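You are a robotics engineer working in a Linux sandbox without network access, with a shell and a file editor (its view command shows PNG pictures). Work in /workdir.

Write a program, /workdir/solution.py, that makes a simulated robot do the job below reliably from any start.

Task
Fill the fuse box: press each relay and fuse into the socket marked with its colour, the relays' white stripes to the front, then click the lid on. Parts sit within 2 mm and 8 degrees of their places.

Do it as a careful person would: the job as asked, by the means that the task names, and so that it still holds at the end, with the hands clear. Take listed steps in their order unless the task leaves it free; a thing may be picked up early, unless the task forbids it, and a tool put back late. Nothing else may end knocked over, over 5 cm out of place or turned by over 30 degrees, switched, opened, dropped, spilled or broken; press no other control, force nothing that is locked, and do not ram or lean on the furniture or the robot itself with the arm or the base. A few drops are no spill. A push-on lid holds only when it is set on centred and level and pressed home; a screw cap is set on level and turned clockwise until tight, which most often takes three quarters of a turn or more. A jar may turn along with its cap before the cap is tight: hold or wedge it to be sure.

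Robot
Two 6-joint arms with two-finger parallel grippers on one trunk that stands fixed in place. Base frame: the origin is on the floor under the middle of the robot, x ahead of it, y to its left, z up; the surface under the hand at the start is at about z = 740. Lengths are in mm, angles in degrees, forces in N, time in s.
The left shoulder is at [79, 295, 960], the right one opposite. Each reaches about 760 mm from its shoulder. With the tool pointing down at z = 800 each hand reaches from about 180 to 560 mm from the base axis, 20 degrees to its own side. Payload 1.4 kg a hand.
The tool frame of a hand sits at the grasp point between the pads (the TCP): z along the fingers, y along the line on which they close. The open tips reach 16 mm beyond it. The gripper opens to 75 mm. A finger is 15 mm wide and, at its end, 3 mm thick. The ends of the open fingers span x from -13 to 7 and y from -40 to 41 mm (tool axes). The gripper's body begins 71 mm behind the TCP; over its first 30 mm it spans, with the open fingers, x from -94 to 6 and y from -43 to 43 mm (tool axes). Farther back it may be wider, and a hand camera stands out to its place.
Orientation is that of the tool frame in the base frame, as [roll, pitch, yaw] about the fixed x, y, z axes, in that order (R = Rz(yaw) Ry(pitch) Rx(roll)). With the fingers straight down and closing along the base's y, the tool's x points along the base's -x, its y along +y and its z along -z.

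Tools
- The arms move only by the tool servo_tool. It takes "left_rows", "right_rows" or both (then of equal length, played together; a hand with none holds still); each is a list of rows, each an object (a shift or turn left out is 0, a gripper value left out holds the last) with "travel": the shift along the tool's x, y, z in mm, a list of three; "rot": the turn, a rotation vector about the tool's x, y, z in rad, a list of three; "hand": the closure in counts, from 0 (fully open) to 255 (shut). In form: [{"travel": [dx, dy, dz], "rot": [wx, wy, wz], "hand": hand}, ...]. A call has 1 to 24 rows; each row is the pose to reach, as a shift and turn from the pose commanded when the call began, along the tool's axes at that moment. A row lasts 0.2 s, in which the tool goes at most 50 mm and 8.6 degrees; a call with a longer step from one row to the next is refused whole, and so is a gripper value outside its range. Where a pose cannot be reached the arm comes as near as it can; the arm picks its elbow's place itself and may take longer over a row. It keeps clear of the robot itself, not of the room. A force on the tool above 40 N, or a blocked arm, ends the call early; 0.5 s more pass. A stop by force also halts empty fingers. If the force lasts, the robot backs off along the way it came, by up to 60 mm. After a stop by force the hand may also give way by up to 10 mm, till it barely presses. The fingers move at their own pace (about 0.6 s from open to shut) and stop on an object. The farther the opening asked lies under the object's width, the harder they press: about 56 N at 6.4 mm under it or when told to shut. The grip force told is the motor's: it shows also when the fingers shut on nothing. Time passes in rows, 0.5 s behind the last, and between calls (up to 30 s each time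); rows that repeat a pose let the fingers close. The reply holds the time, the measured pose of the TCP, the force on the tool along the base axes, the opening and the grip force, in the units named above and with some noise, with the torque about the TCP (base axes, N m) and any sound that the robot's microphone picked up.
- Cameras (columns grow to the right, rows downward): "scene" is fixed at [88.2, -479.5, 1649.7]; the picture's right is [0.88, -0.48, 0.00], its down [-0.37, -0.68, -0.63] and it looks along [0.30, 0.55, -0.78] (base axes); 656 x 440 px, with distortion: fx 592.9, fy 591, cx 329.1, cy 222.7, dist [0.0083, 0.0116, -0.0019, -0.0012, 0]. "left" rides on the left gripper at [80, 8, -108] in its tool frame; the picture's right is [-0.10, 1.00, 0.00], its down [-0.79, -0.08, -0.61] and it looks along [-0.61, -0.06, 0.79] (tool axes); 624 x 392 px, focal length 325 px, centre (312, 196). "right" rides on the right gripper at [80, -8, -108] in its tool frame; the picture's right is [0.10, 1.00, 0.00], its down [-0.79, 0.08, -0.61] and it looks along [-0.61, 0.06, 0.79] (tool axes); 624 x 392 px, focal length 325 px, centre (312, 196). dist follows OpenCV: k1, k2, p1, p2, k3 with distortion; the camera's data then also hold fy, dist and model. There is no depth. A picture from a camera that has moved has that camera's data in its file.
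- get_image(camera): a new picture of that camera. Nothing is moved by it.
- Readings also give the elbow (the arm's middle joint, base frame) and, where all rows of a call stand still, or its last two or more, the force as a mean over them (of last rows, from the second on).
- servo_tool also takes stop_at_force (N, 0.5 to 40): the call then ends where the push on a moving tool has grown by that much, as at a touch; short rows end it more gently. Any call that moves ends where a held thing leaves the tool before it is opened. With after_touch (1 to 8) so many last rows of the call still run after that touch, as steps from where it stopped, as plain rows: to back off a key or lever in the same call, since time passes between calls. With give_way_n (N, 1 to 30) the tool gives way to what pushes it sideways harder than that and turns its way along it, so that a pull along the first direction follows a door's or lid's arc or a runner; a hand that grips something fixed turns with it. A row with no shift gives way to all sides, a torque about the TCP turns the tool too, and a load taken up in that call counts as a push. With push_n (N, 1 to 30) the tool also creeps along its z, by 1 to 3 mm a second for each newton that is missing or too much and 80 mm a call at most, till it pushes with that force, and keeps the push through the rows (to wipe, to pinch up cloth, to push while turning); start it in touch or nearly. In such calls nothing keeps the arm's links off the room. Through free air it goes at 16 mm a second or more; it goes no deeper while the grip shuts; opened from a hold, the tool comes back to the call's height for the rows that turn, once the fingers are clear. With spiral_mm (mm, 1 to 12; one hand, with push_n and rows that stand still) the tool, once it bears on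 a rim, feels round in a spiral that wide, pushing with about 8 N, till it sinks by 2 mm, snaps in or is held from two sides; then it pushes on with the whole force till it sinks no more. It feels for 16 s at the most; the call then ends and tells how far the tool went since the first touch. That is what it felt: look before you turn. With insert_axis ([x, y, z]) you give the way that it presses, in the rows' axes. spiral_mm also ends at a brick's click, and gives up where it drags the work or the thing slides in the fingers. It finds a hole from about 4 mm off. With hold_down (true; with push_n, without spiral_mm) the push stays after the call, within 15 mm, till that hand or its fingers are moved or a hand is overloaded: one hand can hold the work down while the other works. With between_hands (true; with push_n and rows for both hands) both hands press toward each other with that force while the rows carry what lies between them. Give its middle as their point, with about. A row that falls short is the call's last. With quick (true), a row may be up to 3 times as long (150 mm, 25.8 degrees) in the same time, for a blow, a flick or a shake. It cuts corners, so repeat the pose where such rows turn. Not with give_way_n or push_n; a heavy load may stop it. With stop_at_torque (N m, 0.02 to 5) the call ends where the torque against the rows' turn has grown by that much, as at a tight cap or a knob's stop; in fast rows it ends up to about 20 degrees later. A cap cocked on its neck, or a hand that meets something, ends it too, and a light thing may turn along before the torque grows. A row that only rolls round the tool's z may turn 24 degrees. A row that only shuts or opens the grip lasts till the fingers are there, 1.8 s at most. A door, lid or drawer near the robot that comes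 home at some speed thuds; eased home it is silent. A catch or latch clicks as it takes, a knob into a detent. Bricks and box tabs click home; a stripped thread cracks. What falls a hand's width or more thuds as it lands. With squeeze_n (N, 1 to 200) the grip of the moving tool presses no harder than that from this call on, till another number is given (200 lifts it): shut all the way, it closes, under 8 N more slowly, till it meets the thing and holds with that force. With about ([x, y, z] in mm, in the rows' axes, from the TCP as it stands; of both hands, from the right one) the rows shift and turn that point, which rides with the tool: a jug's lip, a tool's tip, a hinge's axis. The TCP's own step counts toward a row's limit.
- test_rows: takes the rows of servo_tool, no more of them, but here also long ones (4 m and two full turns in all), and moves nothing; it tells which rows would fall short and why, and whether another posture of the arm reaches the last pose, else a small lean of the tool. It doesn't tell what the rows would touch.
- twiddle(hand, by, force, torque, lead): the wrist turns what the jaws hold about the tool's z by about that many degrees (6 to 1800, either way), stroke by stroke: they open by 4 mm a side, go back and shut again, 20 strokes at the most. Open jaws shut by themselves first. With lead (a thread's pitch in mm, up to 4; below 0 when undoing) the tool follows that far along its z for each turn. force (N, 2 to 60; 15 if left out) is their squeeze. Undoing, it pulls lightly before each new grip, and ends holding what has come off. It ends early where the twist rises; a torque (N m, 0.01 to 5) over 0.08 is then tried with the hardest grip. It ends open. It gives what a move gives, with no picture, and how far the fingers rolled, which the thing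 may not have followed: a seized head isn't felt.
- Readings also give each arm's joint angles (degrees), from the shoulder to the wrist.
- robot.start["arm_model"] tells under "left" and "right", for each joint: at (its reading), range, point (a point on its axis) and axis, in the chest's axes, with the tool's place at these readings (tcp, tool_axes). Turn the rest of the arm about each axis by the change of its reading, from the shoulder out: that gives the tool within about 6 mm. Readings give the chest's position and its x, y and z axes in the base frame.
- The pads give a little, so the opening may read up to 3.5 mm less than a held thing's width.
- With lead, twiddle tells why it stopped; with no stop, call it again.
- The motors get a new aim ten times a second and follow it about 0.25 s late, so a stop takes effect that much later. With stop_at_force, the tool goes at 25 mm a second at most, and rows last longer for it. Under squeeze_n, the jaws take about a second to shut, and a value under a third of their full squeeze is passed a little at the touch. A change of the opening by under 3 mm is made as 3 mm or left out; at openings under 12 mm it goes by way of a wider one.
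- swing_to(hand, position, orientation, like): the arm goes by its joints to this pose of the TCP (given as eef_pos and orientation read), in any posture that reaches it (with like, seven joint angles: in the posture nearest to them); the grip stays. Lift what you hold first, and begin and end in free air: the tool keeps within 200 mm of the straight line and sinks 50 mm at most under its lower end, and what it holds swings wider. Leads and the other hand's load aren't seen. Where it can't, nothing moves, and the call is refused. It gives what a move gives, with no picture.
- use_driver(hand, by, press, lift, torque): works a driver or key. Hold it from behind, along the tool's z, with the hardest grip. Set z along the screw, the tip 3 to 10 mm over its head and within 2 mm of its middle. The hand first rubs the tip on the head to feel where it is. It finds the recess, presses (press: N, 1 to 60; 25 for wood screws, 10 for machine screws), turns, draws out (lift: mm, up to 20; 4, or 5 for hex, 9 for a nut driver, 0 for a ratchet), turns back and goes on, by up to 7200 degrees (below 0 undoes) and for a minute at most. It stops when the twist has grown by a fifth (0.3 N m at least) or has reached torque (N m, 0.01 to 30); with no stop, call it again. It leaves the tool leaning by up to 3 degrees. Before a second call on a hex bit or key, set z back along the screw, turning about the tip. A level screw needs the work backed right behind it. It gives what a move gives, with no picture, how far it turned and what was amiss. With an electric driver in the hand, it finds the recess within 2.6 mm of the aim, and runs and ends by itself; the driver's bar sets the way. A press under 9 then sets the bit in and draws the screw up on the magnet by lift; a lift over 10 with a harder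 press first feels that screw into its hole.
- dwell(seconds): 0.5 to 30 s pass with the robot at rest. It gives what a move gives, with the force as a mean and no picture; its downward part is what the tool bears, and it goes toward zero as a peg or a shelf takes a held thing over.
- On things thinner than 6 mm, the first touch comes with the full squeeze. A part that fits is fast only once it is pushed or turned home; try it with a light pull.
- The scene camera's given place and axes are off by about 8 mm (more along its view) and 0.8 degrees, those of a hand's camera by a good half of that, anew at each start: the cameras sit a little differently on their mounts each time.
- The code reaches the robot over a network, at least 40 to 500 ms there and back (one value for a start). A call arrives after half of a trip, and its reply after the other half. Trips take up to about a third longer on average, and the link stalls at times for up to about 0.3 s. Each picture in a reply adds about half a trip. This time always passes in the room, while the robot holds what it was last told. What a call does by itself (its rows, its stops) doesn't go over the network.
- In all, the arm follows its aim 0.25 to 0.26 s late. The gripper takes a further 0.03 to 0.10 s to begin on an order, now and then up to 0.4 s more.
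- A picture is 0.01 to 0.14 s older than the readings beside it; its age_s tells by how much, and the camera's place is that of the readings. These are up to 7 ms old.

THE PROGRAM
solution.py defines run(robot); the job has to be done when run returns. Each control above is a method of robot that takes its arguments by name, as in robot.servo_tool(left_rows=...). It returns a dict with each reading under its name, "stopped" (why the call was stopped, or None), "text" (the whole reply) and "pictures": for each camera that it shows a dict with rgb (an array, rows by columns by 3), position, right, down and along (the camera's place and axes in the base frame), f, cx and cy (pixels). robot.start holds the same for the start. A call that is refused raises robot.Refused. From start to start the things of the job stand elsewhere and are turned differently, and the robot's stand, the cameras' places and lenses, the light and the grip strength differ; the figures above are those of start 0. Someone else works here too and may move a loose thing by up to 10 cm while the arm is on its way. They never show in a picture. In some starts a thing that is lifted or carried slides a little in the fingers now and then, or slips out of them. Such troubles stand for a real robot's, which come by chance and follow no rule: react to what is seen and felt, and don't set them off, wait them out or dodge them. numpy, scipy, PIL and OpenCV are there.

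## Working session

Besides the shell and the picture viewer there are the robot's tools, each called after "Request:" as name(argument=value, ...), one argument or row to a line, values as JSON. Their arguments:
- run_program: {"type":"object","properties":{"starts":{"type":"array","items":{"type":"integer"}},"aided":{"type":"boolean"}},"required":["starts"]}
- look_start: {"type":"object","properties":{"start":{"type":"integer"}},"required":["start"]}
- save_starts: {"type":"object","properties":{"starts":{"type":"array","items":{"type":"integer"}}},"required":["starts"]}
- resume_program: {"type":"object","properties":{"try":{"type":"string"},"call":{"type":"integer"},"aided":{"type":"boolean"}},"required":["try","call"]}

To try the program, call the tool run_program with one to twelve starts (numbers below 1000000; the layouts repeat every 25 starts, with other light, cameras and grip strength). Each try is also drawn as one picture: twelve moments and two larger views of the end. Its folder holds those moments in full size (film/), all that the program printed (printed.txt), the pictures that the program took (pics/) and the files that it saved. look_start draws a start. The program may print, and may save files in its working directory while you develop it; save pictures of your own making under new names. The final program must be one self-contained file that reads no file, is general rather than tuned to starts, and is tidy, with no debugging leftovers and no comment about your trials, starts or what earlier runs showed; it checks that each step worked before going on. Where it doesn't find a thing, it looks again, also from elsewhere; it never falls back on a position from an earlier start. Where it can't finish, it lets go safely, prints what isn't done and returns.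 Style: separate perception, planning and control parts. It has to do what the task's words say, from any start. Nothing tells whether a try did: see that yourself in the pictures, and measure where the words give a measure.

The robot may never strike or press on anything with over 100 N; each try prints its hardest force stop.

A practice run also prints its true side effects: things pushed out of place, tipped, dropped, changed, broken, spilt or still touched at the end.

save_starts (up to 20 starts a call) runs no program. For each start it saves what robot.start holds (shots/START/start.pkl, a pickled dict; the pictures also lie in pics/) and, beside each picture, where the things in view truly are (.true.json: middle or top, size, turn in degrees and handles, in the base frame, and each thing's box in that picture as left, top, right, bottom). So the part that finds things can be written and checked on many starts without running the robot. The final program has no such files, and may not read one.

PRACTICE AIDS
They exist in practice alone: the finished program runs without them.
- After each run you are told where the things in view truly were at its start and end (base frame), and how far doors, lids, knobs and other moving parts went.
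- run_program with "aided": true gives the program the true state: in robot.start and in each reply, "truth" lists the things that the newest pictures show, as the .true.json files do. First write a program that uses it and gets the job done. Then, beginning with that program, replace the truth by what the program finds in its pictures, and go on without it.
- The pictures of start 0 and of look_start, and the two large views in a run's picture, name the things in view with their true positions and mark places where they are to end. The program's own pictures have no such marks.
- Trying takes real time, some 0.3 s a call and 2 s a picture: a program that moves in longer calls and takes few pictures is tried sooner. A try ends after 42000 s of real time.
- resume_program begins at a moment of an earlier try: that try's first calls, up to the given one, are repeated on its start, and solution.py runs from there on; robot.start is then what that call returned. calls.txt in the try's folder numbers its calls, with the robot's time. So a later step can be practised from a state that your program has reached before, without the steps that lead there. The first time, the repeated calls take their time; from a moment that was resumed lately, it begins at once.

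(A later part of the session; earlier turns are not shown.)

Request:
run_program(
  starts=[147,148,149,150,151,152,153,154,155,156,157,158],
)

```text
start 147: the program ran to its end; ended at 594 s after 311 calls; force stops 0; side effects: none; picture: runs/048_start147/film.png
truly, at the start (base frame, mm): grey relay middle [386.0, 175.0, 767.0], turned -66.0 degrees; black relay middle [409.0, 122.0, 767.0], turned -66.0 degrees; purple relay middle [427.0, 225.0, 767.0], turned -66.0 degrees; black relay middle [450.0, 172.0, 767.0], turned -66.0 degrees; grey relay middle [362.0, 228.0, 767.0], turned -66.0 degrees; orange fuse middle [525.0, -305.0, 765.0], turned -116.0 degrees; yellow fuse middle [473.0, -280.0, 765.0], turned -116.0 degrees; blue fuse middle [465.0, -429.0, 765.0], turned -116.0 degrees; green fuse middle [433.0, -362.0, 765.0], turned -116.0 degrees; red fuse middle [485.0, -388.0, 765.0], turned -116.0 degrees; yellow fuse middle [453.0, -321.0, 765.0], turned -116.0 degrees; orange fuse middle [505.0, -347.0, 765.0], turned -116.0 degrees; green fuse middle [413.0, -404.0, 765.0], turned -116.0 degrees; fuse box lid middle [583.0, 283.0, 773.0], turned -86.0 degrees; relay holder middle [412.0, 186.0, 750.0], turned -66.0 degrees; fuse holder middle [469.0, -355.0, 750.0], turned -116.0 degrees
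truly, at the end (base frame, mm): grey relay middle [552.0, 70.0, 784.0], turned -91.0 degrees; black relay middle [552.0, -80.0, 783.0], turned -90.0 degrees; purple relay middle [552.0, -30.0, 784.0], turned -91.0 degrees; black relay middle [552.0, 20.0, 784.0], turned -90.0 degrees; grey relay middle [552.0, -130.0, 783.0], turned -90.0 degrees; orange fuse middle [498.0, 77.0, 781.0], turned -90.0 degrees; yellow fuse middle [498.0, 46.0, 781.0], turned -90.0 degrees; blue fuse middle [498.0, 16.0, 781.0], turned -90.0 degrees; green fuse middle [498.0, -15.0, 781.0], turned -90.0 degrees; red fuse middle [498.0, -45.0, 782.0], turned -90.0 degrees; yellow fuse middle [498.0, -76.0, 781.0], turned -90.0 degrees; orange fuse middle [498.0, -106.0, 781.0], turned -90.0 degrees; green fuse middle [498.0, -137.0, 781.0], turned -90.0 degrees; fuse box lid middle [520.0, -30.0, 801.0], turned -90.0 degrees; fuse holder middle [469.0, -354.0, 750.0], turned -116.0 degrees; relay holder middle [412.0, 187.0, 750.0], turned -66.0 degrees
All relays and fuses are in and the lid is on.

start 148: the program ran to its end; ended at 712 s after 350 calls; force stops 1, the hardest at 40 N; side effects: none; picture: runs/048_start148/film.png
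truly, at the start (base frame, mm): grey relay middle [429.0, 169.0, 767.0], turned -103.0 degrees; black relay middle [417.0, 112.0, 767.0], turned -103.0 degrees; purple relay middle [492.0, 184.0, 767.0], turned -103.0 degrees; black relay middle [480.0, 128.0, 767.0], turned -103.0 degrees; grey relay middle [442.0, 225.0, 767.0], turned -103.0 degrees; orange fuse middle [371.0, -183.0, 765.0], turned -53.0 degrees; yellow fuse middle [325.0, -218.0, 765.0], turned -53.0 degrees; blue fuse middle [454.0, -293.0, 765.0], turned -53.0 degrees; green fuse middle [380.0, -291.0, 765.0], turned -53.0 degrees; red fuse middle [427.0, -256.0, 765.0], turned -53.0 degrees; yellow fuse middle [353.0, -254.0, 765.0], turned -53.0 degrees; orange fuse middle [399.0, -220.0, 765.0], turned -53.0 degrees; green fuse middle [408.0, -328.0, 765.0], turned -53.0 degrees; fuse box lid middle [620.0, 248.0, 773.0], turned -87.0 degrees; fuse holder middle [390.0, -255.0, 750.0], turned -53.0 degrees; relay holder middle [458.0, 162.0, 750.0], turned -103.0 degrees
truly, at the end (base frame, mm): grey relay middle [552.0, -180.0, 784.0], turned -90.0 degrees; black relay middle [552.0, -130.0, 784.0], turned -90.0 degrees; purple relay middle [552.0, -80.0, 784.0], turned -89.0 degrees; black relay middle [552.0, -30.0, 784.0], turned -91.0 degrees; grey relay middle [552.0, 20.0, 784.0], turned -91.0 degrees; orange fuse middle [498.0, -156.0, 781.0], turned -90.0 degrees; yellow fuse middle [498.0, -126.0, 781.0], turned -90.0 degrees; blue fuse middle [498.0, -34.0, 781.0], turned -90.0 degrees; green fuse middle [498.0, -65.0, 781.0], turned -90.0 degrees; red fuse middle [498.0, -95.0, 781.0], turned -90.0 degrees; yellow fuse middle [498.0, -4.0, 781.0], turned -90.0 degrees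; orange fuse middle [498.0, 27.0, 781.0], turned -90.0 degrees; green fuse middle [498.0, -187.0, 781.0], turned -90.0 degrees; fuse box lid middle [520.0, -80.0, 801.0], turned -90.0 degrees; fuse holder middle [390.0, -255.0, 750.0], turned -53.0 degrees
All relays and fuses are in and the lid is on.

start 149: the program ran to its end; ended at 763 s after 365 calls; force stops 1, the hardest at 41 N; side effects: none; picture: runs/048_start149/film.png
truly, at the start (base frame, mm): grey relay middle [416.0, 278.0, 767.0], turned -67.0 degrees; black relay middle [439.0, 225.0, 767.0], turned -67.0 degrees; purple relay middle [458.0, 328.0, 767.0], turned -67.0 degrees; black relay middle [481.0, 275.0, 767.0], turned -67.0 degrees; grey relay middle [393.0, 331.0, 767.0], turned -67.0 degrees; orange fuse middle [515.0, -178.0, 765.0], turned -63.0 degrees; yellow fuse middle [464.0, -205.0, 765.0], turned -63.0 degrees; blue fuse middle [579.0, -301.0, 765.0], turned -63.0 degrees; green fuse middle [506.0, -287.0, 765.0], turned -63.0 degrees; red fuse middle [558.0, -260.0, 765.0], turned -63.0 degrees; yellow fuse middle [485.0, -246.0, 765.0], turned -63.0 degrees; orange fuse middle [536.0, -219.0, 765.0], turned -63.0 degrees; green fuse middle [527.0, -328.0, 765.0], turned -63.0 degrees; fuse box lid middle [613.0, 371.0, 773.0], turned -85.0 degrees; relay holder middle [442.0, 290.0, 750.0], turned -67.0 degrees; scrap tray middle [405.0, -770.0, 754.0], turned -90.0 degrees
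truly, at the end (base frame, mm): grey relay middle [552.0, 120.0, 783.0], turned -91.0 degrees; black relay middle [552.0, -30.0, 784.0], turned -91.0 degrees; purple relay middle [552.0, 20.0, 784.0], turned -91.0 degrees; black relay middle [552.0, 70.0, 784.0], turned -91.0 degrees; grey relay middle [552.0, -80.0, 784.0], turned -89.0 degrees; orange fuse middle [498.0, 127.0, 781.0], turned -90.0 degrees; yellow fuse middle [498.0, 96.0, 781.0], turned -90.0 degrees; blue fuse middle [498.0, 66.0, 781.0], turned -90.0 degrees; green fuse middle [498.0, 35.0, 781.0], turned -90.0 degrees; red fuse middle [498.0, 5.0, 781.0], turned -90.0 degrees; yellow fuse middle [498.0, -26.0, 781.0], turned -90.0 degrees; orange fuse middle [498.0, -56.0, 781.0], turned -90.0 degrees; green fuse middle [498.0, -87.0, 781.0], turned -90.0 degrees; fuse box lid middle [520.0, 20.0, 801.0], turned -90.0 degrees; relay holder middle [442.0, 290.0, 750.0], turned -67.0 degrees; fuse holder middle [521.0, -253.0, 750.0], turned -63.0 degrees
All relays and fuses are in and the lid is on.

start 150: the program ran to its end; ended at 810 s after 409 calls; force stops 0; side effects: none; picture: runs/048_start150/film.png
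truly, at the start (base frame, mm): grey relay middle [420.0, 422.0, 767.0], turned -66.0 degrees; black relay middle [444.0, 369.0, 767.0], turned -66.0 degrees; purple relay middle [461.0, 472.0, 767.0], turned -66.0 degrees; black relay middle [485.0, 419.0, 767.0], turned -66.0 degrees; grey relay middle [397.0, 475.0, 767.0], turned -66.0 degrees; orange fuse middle [537.0, -113.0, 765.0], turned -89.0 degrees; yellow fuse middle [479.0, -114.0, 765.0], turned -89.0 degrees; blue fuse middle [538.0, -251.0, 765.0], turned -89.0 degrees; green fuse middle [480.0, -206.0, 765.0], turned -89.0 degrees; red fuse middle [538.0, -205.0, 765.0], turned -89.0 degrees; yellow fuse middle [479.0, -160.0, 765.0], turned -89.0 degrees; orange fuse middle [537.0, -159.0, 765.0], turned -89.0 degrees; green fuse middle [480.0, -252.0, 765.0], turned -89.0 degrees; fuse box lid middle [620.0, 428.0, 773.0], turned -93.0 degrees; relay holder middle [447.0, 434.0, 750.0], turned -66.0 degrees; scrap tray middle [405.0, -670.0, 754.0], turned -90.0 degrees
truly, at the end (base frame, mm): grey relay middle [552.0, 220.0, 784.0], turned -90.0 degrees; black relay middle [552.0, 70.0, 783.0], turned -90.0 degrees; purple relay middle [552.0, 120.0, 783.0], turned -90.0 degrees; black relay middle [552.0, 170.0, 783.0], turned -90.0 degrees; grey relay middle [552.0, 20.0, 784.0], turned -90.0 degrees; orange fuse middle [498.0, 227.0, 781.0], turned -90.0 degrees; yellow fuse middle [498.0, 74.0, 781.0], turned -90.0 degrees; blue fuse middle [498.0, 166.0, 781.0], turned -90.0 degrees; green fuse middle [498.0, 13.0, 781.0], turned -90.0 degrees; red fuse middle [498.0, 105.0, 781.0], turned -90.0 degrees; yellow fuse middle [498.0, 196.0, 781.0], turned -90.0 degrees; orange fuse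 middle [498.0, 44.0, 781.0], turned -90.0 degrees; green fuse middle [498.0, 135.0, 781.0], turned -90.0 degrees; fuse box lid middle [520.0, 120.0, 801.0], turned -90.0 degrees; relay holder middle [447.0, 434.0, 750.0], turned -66.0 degrees; scrap tray middle [405.0, -670.0, 754.0], turned -90.0 degrees
All relays and fuses are in and the lid is on.

start 151: the program ran to its end; ended at 698 s after 345 calls; force stops 0; side effects: none; picture: runs/048_start151/film.png
truly, at the start (base frame, mm): grey relay middle [409.0, 232.0, 767.0], turned -52.0 degrees; black relay middle [444.0, 186.0, 767.0], turned -52.0 degrees; purple relay middle [436.0, 291.0, 767.0], turned -52.0 degrees; black relay middle [472.0, 245.0, 767.0], turned -52.0 degrees; grey relay middle [373.0, 278.0, 767.0], turned -52.0 degrees; orange fuse middle [590.0, -174.0, 765.0], turned -97.0 degrees; yellow fuse middle [532.0, -167.0, 765.0], turned -97.0 degrees; blue fuse middle [573.0, -311.0, 765.0], turned -97.0 degrees; green fuse middle [521.0, -259.0, 765.0], turned -97.0 degrees; red fuse middle [578.0, -266.0, 765.0], turned -97.0 degrees; yellow fuse middle [527.0, -213.0, 765.0], turned -97.0 degrees; orange fuse middle [584.0, -220.0, 765.0], turned -97.0 degrees; green fuse middle [515.0, -304.0, 765.0], turned -97.0 degrees; fuse box lid middle [609.0, 353.0, 773.0], turned -93.0 degrees; relay holder middle [431.0, 250.0, 750.0], turned -52.0 degrees; scrap tray middle [405.0, -770.0, 754.0], turned -90.0 degrees
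truly, at the end (base frame, mm): grey relay middle [552.0, -80.0, 784.0], turned -90.0 degrees; black relay middle [552.0, -30.0, 784.0], turned -90.0 degrees; purple relay middle [552.0, 20.0, 784.0], turned -91.0 degrees; black relay middle [552.0, 70.0, 784.0], turned -91.0 degrees; grey relay middle [552.0, 120.0, 783.0], turned -91.0 degrees; orange fuse middle [498.0, 127.0, 781.0], turned -90.0 degrees; yellow fuse middle [498.0, -26.0, 781.0], turned -90.0 degrees; blue fuse middle [498.0, 66.0, 781.0], turned -90.0 degrees; green fuse middle [498.0, 35.0, 781.0], turned -90.0 degrees; red fuse middle [498.0, 5.0, 781.0], turned -90.0 degrees; yellow fuse middle [498.0, 96.0, 781.0], turned -90.0 degrees; orange fuse middle [498.0, -56.0, 781.0], turned -90.0 degrees; green fuse middle [498.0, -87.0, 781.0], turned -90.0 degrees; fuse box lid middle [520.0, 20.0, 801.0], turned -90.0 degrees; relay holder middle [432.0, 250.0, 750.0], turned -52.0 degrees; fuse holder middle [553.0, -239.0, 750.0], turned -97.0 degrees
All relays and fuses are in and the lid is on.

start 152: the program ran to its end; ended at 1564 s after 666 calls; force stops 0; side effects: none; picture: runs/048_start152/film.png
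truly, at the start (base frame, mm): grey relay middle [348.0, 370.0, 767.0], turned -102.0 degrees; black relay middle [336.0, 313.0, 767.0], turned -102.0 degrees; purple relay middle [411.0, 386.0, 767.0], turned -102.0 degrees; black relay middle [398.0, 329.0, 767.0], turned -102.0 degrees; grey relay middle [360.0, 426.0, 767.0], turned -102.0 degrees; orange fuse middle [467.0, -116.0, 765.0], turned -104.0 degrees; yellow fuse middle [411.0, -102.0, 765.0], turned -104.0 degrees; blue fuse middle [434.0, -250.0, 765.0], turned -104.0 degrees; green fuse middle [389.0, -192.0, 765.0], turned -104.0 degrees; red fuse middle [445.0, -205.0, 765.0], turned -104.0 degrees; yellow fuse middle [400.0, -147.0, 765.0], turned -104.0 degrees; orange fuse middle [456.0, -161.0, 765.0], turned -104.0 degrees; green fuse middle [378.0, -236.0, 765.0], turned -104.0 degrees; fuse box lid middle [620.0, 403.0, 773.0], turned -97.0 degrees; relay holder middle [376.0, 364.0, 750.0], turned -102.0 degrees; fuse holder middle [422.0, -176.0, 750.0], turned -104.0 degrees
truly, at the end (base frame, mm): grey relay middle [552.0, -30.0, 784.0], turned -91.0 degrees; black relay middle [552.0, 120.0, 784.0], turned -90.0 degrees; purple relay middle [552.0, 70.0, 783.0], turned -91.0 degrees; black relay middle [552.0, 20.0, 784.0], turned -90.0 degrees; grey relay middle [552.0, 170.0, 784.0], turned -91.0 degrees; orange fuse middle [498.0, -6.0, 781.0], turned -90.0 degrees; yellow fuse middle [498.0, 146.0, 781.0], turned -90.0 degrees; blue fuse middle [347.0, 33.0, 744.0], turned -87.0 degrees; green fuse middle [498.0, 85.0, 781.0], turned -90.0 degrees; red fuse middle [498.0, 55.0, 781.0], turned -90.0 degrees; yellow fuse middle [498.0, 24.0, 781.0], turned -90.0 degrees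; orange fuse middle [498.0, 177.0, 781.0], turned -90.0 degrees; green fuse middle [498.0, -37.0, 781.0], turned -90.0 degrees; fuse box lid middle [620.0, 403.0, 773.0], turned -97.0 degrees; relay holder middle [376.0, 364.0, 750.0], turned -102.0 degrees; fuse holder middle [422.0, -177.0, 750.0], turned -104.0 degrees
Setback: the blue fuse slipped out of the fingers.
Setback: the blue fuse has moved.
Setback: the blue fuse doesn't go into fuse place 3 of the fuse box.
Setback: the blue fuse doesn't go into fuse place 4 of the fuse box.
Setback: the blue fuse has moved.
Not done: fuse place 3 of the fuse box isn't filled; the lid isn't on.

start 153: the program ran to its end; ended at 938 s after 538 calls; force stops 3, the hardest at 44 N; side effects: none; picture: runs/048_start153/film.png
truly, at the start (base frame, mm): grey relay middle [326.0, 277.0, 767.0], turned -69.0 degrees; black relay middle [346.0, 223.0, 767.0], turned -69.0 degrees; purple relay middle [369.0, 325.0, 767.0], turned -69.0 degrees; black relay middle [390.0, 271.0, 767.0], turned -69.0 degrees; grey relay middle [305.0, 331.0, 767.0], turned -69.0 degrees; orange fuse middle [364.0, -85.0, 765.0], turned -68.0 degrees; yellow fuse middle [310.0, -107.0, 765.0], turned -68.0 degrees; blue fuse middle [416.0, -214.0, 765.0], turned -68.0 degrees; green fuse middle [345.0, -192.0, 765.0], turned -68.0 degrees; red fuse middle [398.0, -171.0, 765.0], turned -68.0 degrees; yellow fuse middle [327.0, -150.0, 765.0], turned -68.0 degrees; orange fuse middle [381.0, -128.0, 765.0], turned -68.0 degrees; green fuse middle [362.0, -235.0, 765.0], turned -68.0 degrees; fuse box lid middle [561.0, 395.0, 773.0], turned -69.0 degrees; fuse holder middle [363.0, -160.0, 750.0], turned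 -68.0 degrees; relay holder middle [353.0, 287.0, 750.0], turned -69.0 degrees
truly, at the end (base frame, mm): grey relay middle [552.0, 170.0, 784.0], turned -90.0 degrees; black relay middle [552.0, 20.0, 783.0], turned -91.0 degrees; purple relay middle [552.0, 70.0, 783.0], turned -91.0 degrees; black relay middle [552.0, 120.0, 783.0], turned -91.0 degrees; grey relay middle [552.0, -30.0, 784.0], turned -90.0 degrees; orange fuse middle [498.0, 177.0, 781.0], turned -90.0 degrees; yellow fuse middle [498.0, 24.0, 781.0], turned -90.0 degrees; blue fuse middle [498.0, 116.0, 781.0], turned -90.0 degrees; green fuse middle [498.0, 85.0, 781.0], turned -90.0 degrees; red fuse middle [498.0, 55.0, 781.0], turned -90.0 degrees; yellow fuse middle [498.0, 146.0, 781.0], turned -90.0 degrees; orange fuse middle [498.0, -6.0, 781.0], turned -90.0 degrees; green fuse middle [498.0, -37.0, 781.0], turned -90.0 degrees; fuse box lid middle [520.0, 70.0, 801.0], turned -90.0 degrees; relay holder middle [353.0, 287.0, 750.0], turned -69.0 degrees; fuse holder middle [363.0, -161.0, 750.0], turned -68.0 degrees
All relays and fuses are in and the lid is on.

start 154: the program ran to its end; ended at 1121 s after 617 calls; force stops 0; side effects: none; picture: runs/048_start154/film.png
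truly, at the start (base frame, mm): grey relay middle [316.0, 321.0, 767.0], turned -73.0 degrees; black relay middle [334.0, 265.0, 767.0], turned -73.0 degrees; purple relay middle [363.0, 366.0, 767.0], turned -73.0 degrees; black relay middle [380.0, 310.0, 767.0], turned -73.0 degrees; grey relay middle [299.0, 376.0, 767.0], turned -73.0 degrees; orange fuse middle [589.0, -62.0, 744.0], turned -55.0 degrees; yellow fuse middle [292.0, -44.0, 765.0], turned -59.0 degrees; blue fuse middle [413.0, -132.0, 765.0], turned -59.0 degrees; green fuse middle [340.0, -123.0, 765.0], turned -59.0 degrees; red fuse middle [389.0, -93.0, 765.0], turned -59.0 degrees; yellow fuse middle [316.0, -84.0, 765.0], turned -59.0 degrees; orange fuse middle [366.0, -54.0, 765.0], turned -59.0 degrees; green fuse middle [364.0, -162.0, 765.0], turned -59.0 degrees; fuse box lid middle [590.0, 429.0, 773.0], turned -82.0 degrees; relay holder middle [344.0, 329.0, 750.0], turned -73.0 degrees; scrap tray middle [405.0, -670.0, 754.0], turned -90.0 degrees
truly, at the end (base frame, mm): grey relay middle [552.0, 220.0, 784.0], turned -91.0 degrees; black relay middle [552.0, 170.0, 784.0], turned -90.0 degrees; purple relay middle [552.0, 120.0, 783.0], turned -91.0 degrees; black relay middle [552.0, 70.0, 784.0], turned -90.0 degrees; grey relay middle [552.0, 20.0, 784.0], turned -91.0 degrees; orange fuse middle [331.0, 91.0, 744.0], turned 121.0 degrees; yellow fuse middle [498.0, 74.0, 781.0], turned -90.0 degrees; blue fuse middle [498.0, 166.0, 781.0], turned -90.0 degrees; green fuse middle [498.0, 13.0, 781.0], turned -90.0 degrees; red fuse middle [498.0, 105.0, 781.0], turned -90.0 degrees; yellow fuse middle [498.0, 196.0, 781.0], turned -90.0 degrees; orange fuse middle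 [498.0, 227.0, 781.0], turned -90.0 degrees; green fuse middle [498.0, 135.0, 781.0], turned -90.0 degrees; fuse box lid middle [590.0, 429.0, 773.0], turned -82.0 degrees; relay holder middle [344.0, 329.0, 750.0], turned -73.0 degrees; scrap tray middle [405.0, -670.0, 754.0], turned -90.0 degrees
Setback: the fingers missed the orange fuse.
Setback: the orange fuse wasn't found.
Setback: the red fuse doesn't go into fuse place 7 of the fuse box.
Setback: the orange fuse wasn't found.
Setback: the orange fuse wasn't found.
Not done: fuse place 7 of the fuse box isn't filled; the lid isn't on.

start 155: the program ran to its end; ended at 661 s after 391 calls; force stops 1, the hardest at 40 N; side effects: none; picture: runs/048_start155/film.png
truly, at the start (base frame, mm): grey relay middle [354.0, 277.0, 767.0], turned -70.0 degrees; black relay middle [374.0, 222.0, 767.0], turned -70.0 degrees; purple relay middle [398.0, 324.0, 767.0], turned -70.0 degrees; black relay middle [418.0, 270.0, 767.0], turned -70.0 degrees; grey relay middle [334.0, 331.0, 767.0], turned -70.0 degrees; orange fuse middle [400.0, -200.0, 765.0], turned -113.0 degrees; yellow fuse middle [347.0, -178.0, 765.0], turned -113.0 degrees; blue fuse middle [347.0, -328.0, 765.0], turned -113.0 degrees; green fuse middle [311.0, -263.0, 765.0], turned -113.0 degrees; red fuse middle [365.0, -285.0, 765.0], turned -113.0 degrees; yellow fuse middle [329.0, -220.0, 765.0], turned -113.0 degrees; orange fuse middle [383.0, -243.0, 765.0], turned -113.0 degrees; green fuse middle [294.0, -305.0, 765.0], turned -113.0 degrees; fuse box lid middle [596.0, 365.0, 773.0], turned -93.0 degrees; fuse holder middle [347.0, -253.0, 750.0], turned -113.0 degrees; relay holder middle [381.0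, 287.0, 750.0], turned -70.0 degrees
truly, at the end (base frame, mm): grey relay middle [552.0, -80.0, 784.0], turned -90.0 degrees; black relay middle [552.0, 70.0, 784.0], turned -90.0 degrees; purple relay middle [552.0, 20.0, 784.0], turned -91.0 degrees; black relay middle [552.0, -30.0, 784.0], turned -90.0 degrees; grey relay middle [552.0, 120.0, 784.0], turned -91.0 degrees; orange fuse middle [498.0, -56.0, 781.0], turned -90.0 degrees; yellow fuse middle [498.0, -26.0, 781.0], turned -90.0 degrees; blue fuse middle [498.0, 66.0, 781.0], turned -90.0 degrees; green fuse middle [498.0, -87.0, 781.0], turned -90.0 degrees; red fuse middle [498.0, 5.0, 781.0], turned -90.0 degrees; yellow fuse middle [498.0, 96.0, 781.0], turned -90.0 degrees; orange fuse middle [498.0, 127.0, 781.0], turned -90.0 degrees; green fuse middle [498.0, 35.0, 781.0], turned -90.0 degrees; fuse box lid middle [520.0, 20.0, 801.0], turned -90.0 degrees; relay holder middle [381.0, 287.0, 750.0], turned -70.0 degrees; fuse holder middle [347.0, -253.0, 750.0], turned -112.0 degrees
All relays and fuses are in and the lid is on.

start 156: the program ran to its end; ended at 750 s after 445 calls; force stops 0; side effects: none; picture: runs/048_start156/film.png
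truly, at the start (base frame, mm): grey relay middle [354.0, 200.0, 767.0], turned -101.0 degrees; black relay middle [343.0, 143.0, 767.0], turned -101.0 degrees; purple relay middle [416.0, 218.0, 767.0], turned -101.0 degrees; black relay middle [406.0, 161.0, 767.0], turned -101.0 degrees; grey relay middle [365.0, 257.0, 767.0], turned -101.0 degrees; orange fuse middle [384.0, -145.0, 765.0], turned -100.0 degrees; yellow fuse middle [327.0, -135.0, 765.0], turned -100.0 degrees; blue fuse middle [360.0, -281.0, 765.0], turned -100.0 degrees; green fuse middle [311.0, -226.0, 765.0], turned -100.0 degrees; red fuse middle [368.0, -236.0, 765.0], turned -100.0 degrees; yellow fuse middle [319.0, -181.0, 765.0], turned -100.0 degrees; orange fuse middle [376.0, -191.0, 765.0], turned -100.0 degrees; green fuse middle [303.0, -271.0, 765.0], turned -100.0 degrees; fuse box lid middle [616.0, 349.0, 773.0], turned -94.0 degrees; fuse holder middle [343.0, -208.0, 750.0], turned -100.0 degrees; relay holder middle [382.0, 195.0, 750.0], turned -101.0 degrees
truly, at the end (base frame, mm): grey relay middle [552.0, -80.0, 784.0], turned -90.0 degrees; black relay middle [552.0, -30.0, 784.0], turned -91.0 degrees; purple relay middle [552.0, 20.0, 784.0], turned -91.0 degrees; black relay middle [552.0, 70.0, 784.0], turned -90.0 degrees; grey relay middle [552.0, 120.0, 784.0], turned -91.0 degrees; orange fuse middle [498.0, -56.0, 781.0], turned -90.0 degrees; yellow fuse middle [498.0, -26.0, 781.0], turned -90.0 degrees; blue fuse middle [498.0, 66.0, 781.0], turned -90.0 degrees; green fuse middle [498.0, -87.0, 781.0], turned -90.0 degrees; red fuse middle [498.0, 5.0, 781.0], turned -90.0 degrees; yellow fuse middle [498.0, 96.0, 781.0], turned -90.0 degrees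; orange fuse middle [498.0, 127.0, 781.0], turned -90.0 degrees; green fuse middle [498.0, 35.0, 781.0], turned -90.0 degrees; fuse box lid middle [520.0, 20.0, 801.0], turned -90.0 degrees; fuse holder middle [343.0, -209.0, 750.0], turned -100.0 degrees; relay holder middle [382.0, 195.0, 750.0], turned -101.0 degrees
All relays and fuses are in and the lid is on.

start 157: the program ran to its end; ended at 645 s after 346 calls; force stops 0; side effects: none; picture: runs/048_start157/film.png
truly, at the start (base frame, mm): grey relay middle [441.0, 302.0, 767.0], turned -104.0 degrees; black relay middle [427.0, 246.0, 767.0], turned -104.0 degrees; purple relay middle [504.0, 317.0, 767.0], turned -104.0 degrees; black relay middle [490.0, 260.0, 767.0], turned -104.0 degrees; grey relay middle [454.0, 359.0, 767.0], turned -104.0 degrees; orange fuse middle [536.0, -232.0, 765.0], turned -107.0 degrees; yellow fuse middle [481.0, -215.0, 765.0], turned -107.0 degrees; blue fuse middle [496.0, -364.0, 765.0], turned -107.0 degrees; green fuse middle [454.0, -303.0, 765.0], turned -107.0 degrees; red fuse middle [509.0, -320.0, 765.0], turned -107.0 degrees; yellow fuse middle [467.0, -259.0, 765.0], turned -107.0 degrees; orange fuse middle [523.0, -276.0, 765.0], turned -107.0 degrees; fuse box lid middle [622.0, 333.0, 773.0], turned -91.0 degrees; relay holder middle [469.0, 295.0, 750.0], turned -104.0 degrees; fuse holder middle [488.0, -289.0, 750.0], turned -107.0 degrees; scrap tray middle [405.0, -770.0, 754.0], turned -90.0 degrees
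truly, at the end (base frame, mm): grey relay middle [552.0, 120.0, 784.0], turned -90.0 degrees; black relay middle [552.0, -30.0, 784.0], turned -91.0 degrees; purple relay middle [552.0, 20.0, 783.0], turned -91.0 degrees; black relay middle [552.0, 70.0, 783.0], turned -91.0 degrees; grey relay middle [552.0, -80.0, 784.0], turned -90.0 degrees; orange fuse middle [498.0, 127.0, 781.0], turned -90.0 degrees; yellow fuse middle [498.0, 96.0, 781.0], turned -90.0 degrees; blue fuse middle [498.0, 66.0, 781.0], turned -90.0 degrees; green fuse middle [498.0, 35.0, 781.0], turned -90.0 degrees; red fuse middle [498.0, 5.0, 781.0], turned -90.0 degrees; yellow fuse middle [498.0, -26.0, 781.0], turned -90.0 degrees; orange fuse middle [498.0, -56.0, 781.0], turned -90.0 degrees; green fuse middle [498.0, -87.0, 781.0], turned -90.0 degrees; fuse box lid middle [520.0, 20.0, 801.0], turned -90.0 degrees; relay holder middle [469.0, 295.0, 750.0], turned -104.0 degrees; fuse holder middle [488.0, -289.0, 750.0], turned -107.0 degrees
All relays and fuses are in and the lid is on.

start 158: the program ran to its end; ended at 643 s after 337 calls; force stops 0; side effects: none; picture: runs/048_start158/film.png
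truly, at the start (base frame, mm): grey relay middle [356.0, 262.0, 767.0], turned -80.0 degrees; black relay middle [365.0, 205.0, 767.0], turned -80.0 degrees; purple relay middle [408.0, 300.0, 767.0], turned -80.0 degrees; black relay middle [418.0, 243.0, 767.0], turned -80.0 degrees; grey relay middle [346.0, 319.0, 767.0], turned -80.0 degrees; orange fuse middle [480.0, -227.0, 765.0], turned -86.0 degrees; yellow fuse middle [422.0, -232.0, 765.0], turned -86.0 degrees; blue fuse middle [490.0, -365.0, 765.0], turned -86.0 degrees; green fuse middle [429.0, -324.0, 765.0], turned -86.0 degrees; red fuse middle [487.0, -319.0, 765.0], turned -86.0 degrees; yellow fuse middle [425.0, -278.0, 765.0], turned -86.0 degrees; orange fuse middle [483.0, -273.0, 765.0], turned -86.0 degrees; green fuse middle [432.0, -369.0, 765.0], turned -86.0 degrees; fuse box lid middle [578.0, 323.0, 773.0], turned -84.0 degrees; fuse holder middle [456.0, -298.0, 750.0], turned -86.0 degrees; relay holder middle [384.0, 267.0, 750.0], turned -80.0 degrees
truly, at the end (base frame, mm): grey relay middle [552.0, -130.0, 784.0], turned -90.0 degrees; black relay middle [552.0, 20.0, 784.0], turned -91.0 degrees; purple relay middle [552.0, -30.0, 784.0], turned -91.0 degrees; black relay middle [552.0, -80.0, 784.0], turned -90.0 degrees; grey relay middle [552.0, 70.0, 784.0], turned -90.0 degrees; orange fuse middle [498.0, 77.0, 781.0], turned -90.0 degrees; yellow fuse middle [498.0, 46.0, 781.0], turned -90.0 degrees; blue fuse middle [498.0, 16.0, 781.0], turned -90.0 degrees; green fuse middle [498.0, -15.0, 781.0], turned -90.0 degrees; red fuse middle [498.0, -45.0, 781.0], turned -90.0 degrees; yellow fuse middle [498.0, -76.0, 781.0], turned -90.0 degrees; orange fuse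 middle [498.0, -106.0, 781.0], turned -90.0 degrees; green fuse middle [498.0, -137.0, 781.0], turned -90.0 degrees; fuse box lid middle [520.0, -30.0, 801.0], turned -90.0 degrees; relay holder middle [384.0, 267.0, 750.0], turned -80.0 degrees; fuse holder middle [456.0, -299.0, 750.0], turned -86.0 degrees
Setback: the relay holder has moved.
All relays and fuses are in and the lid is on.
```

```bash
cd /workdir && ls runs/048_start152 runs/048_start154 && ls runs/048_start152/pics | wc -l
```

```text
runs/048_start152:
calls.txt
film
film.png
pics
printed.txt
solution.py

runs/048_start154:
calls.txt
film
film.png
pics
printed.txt
solution.py
430
```

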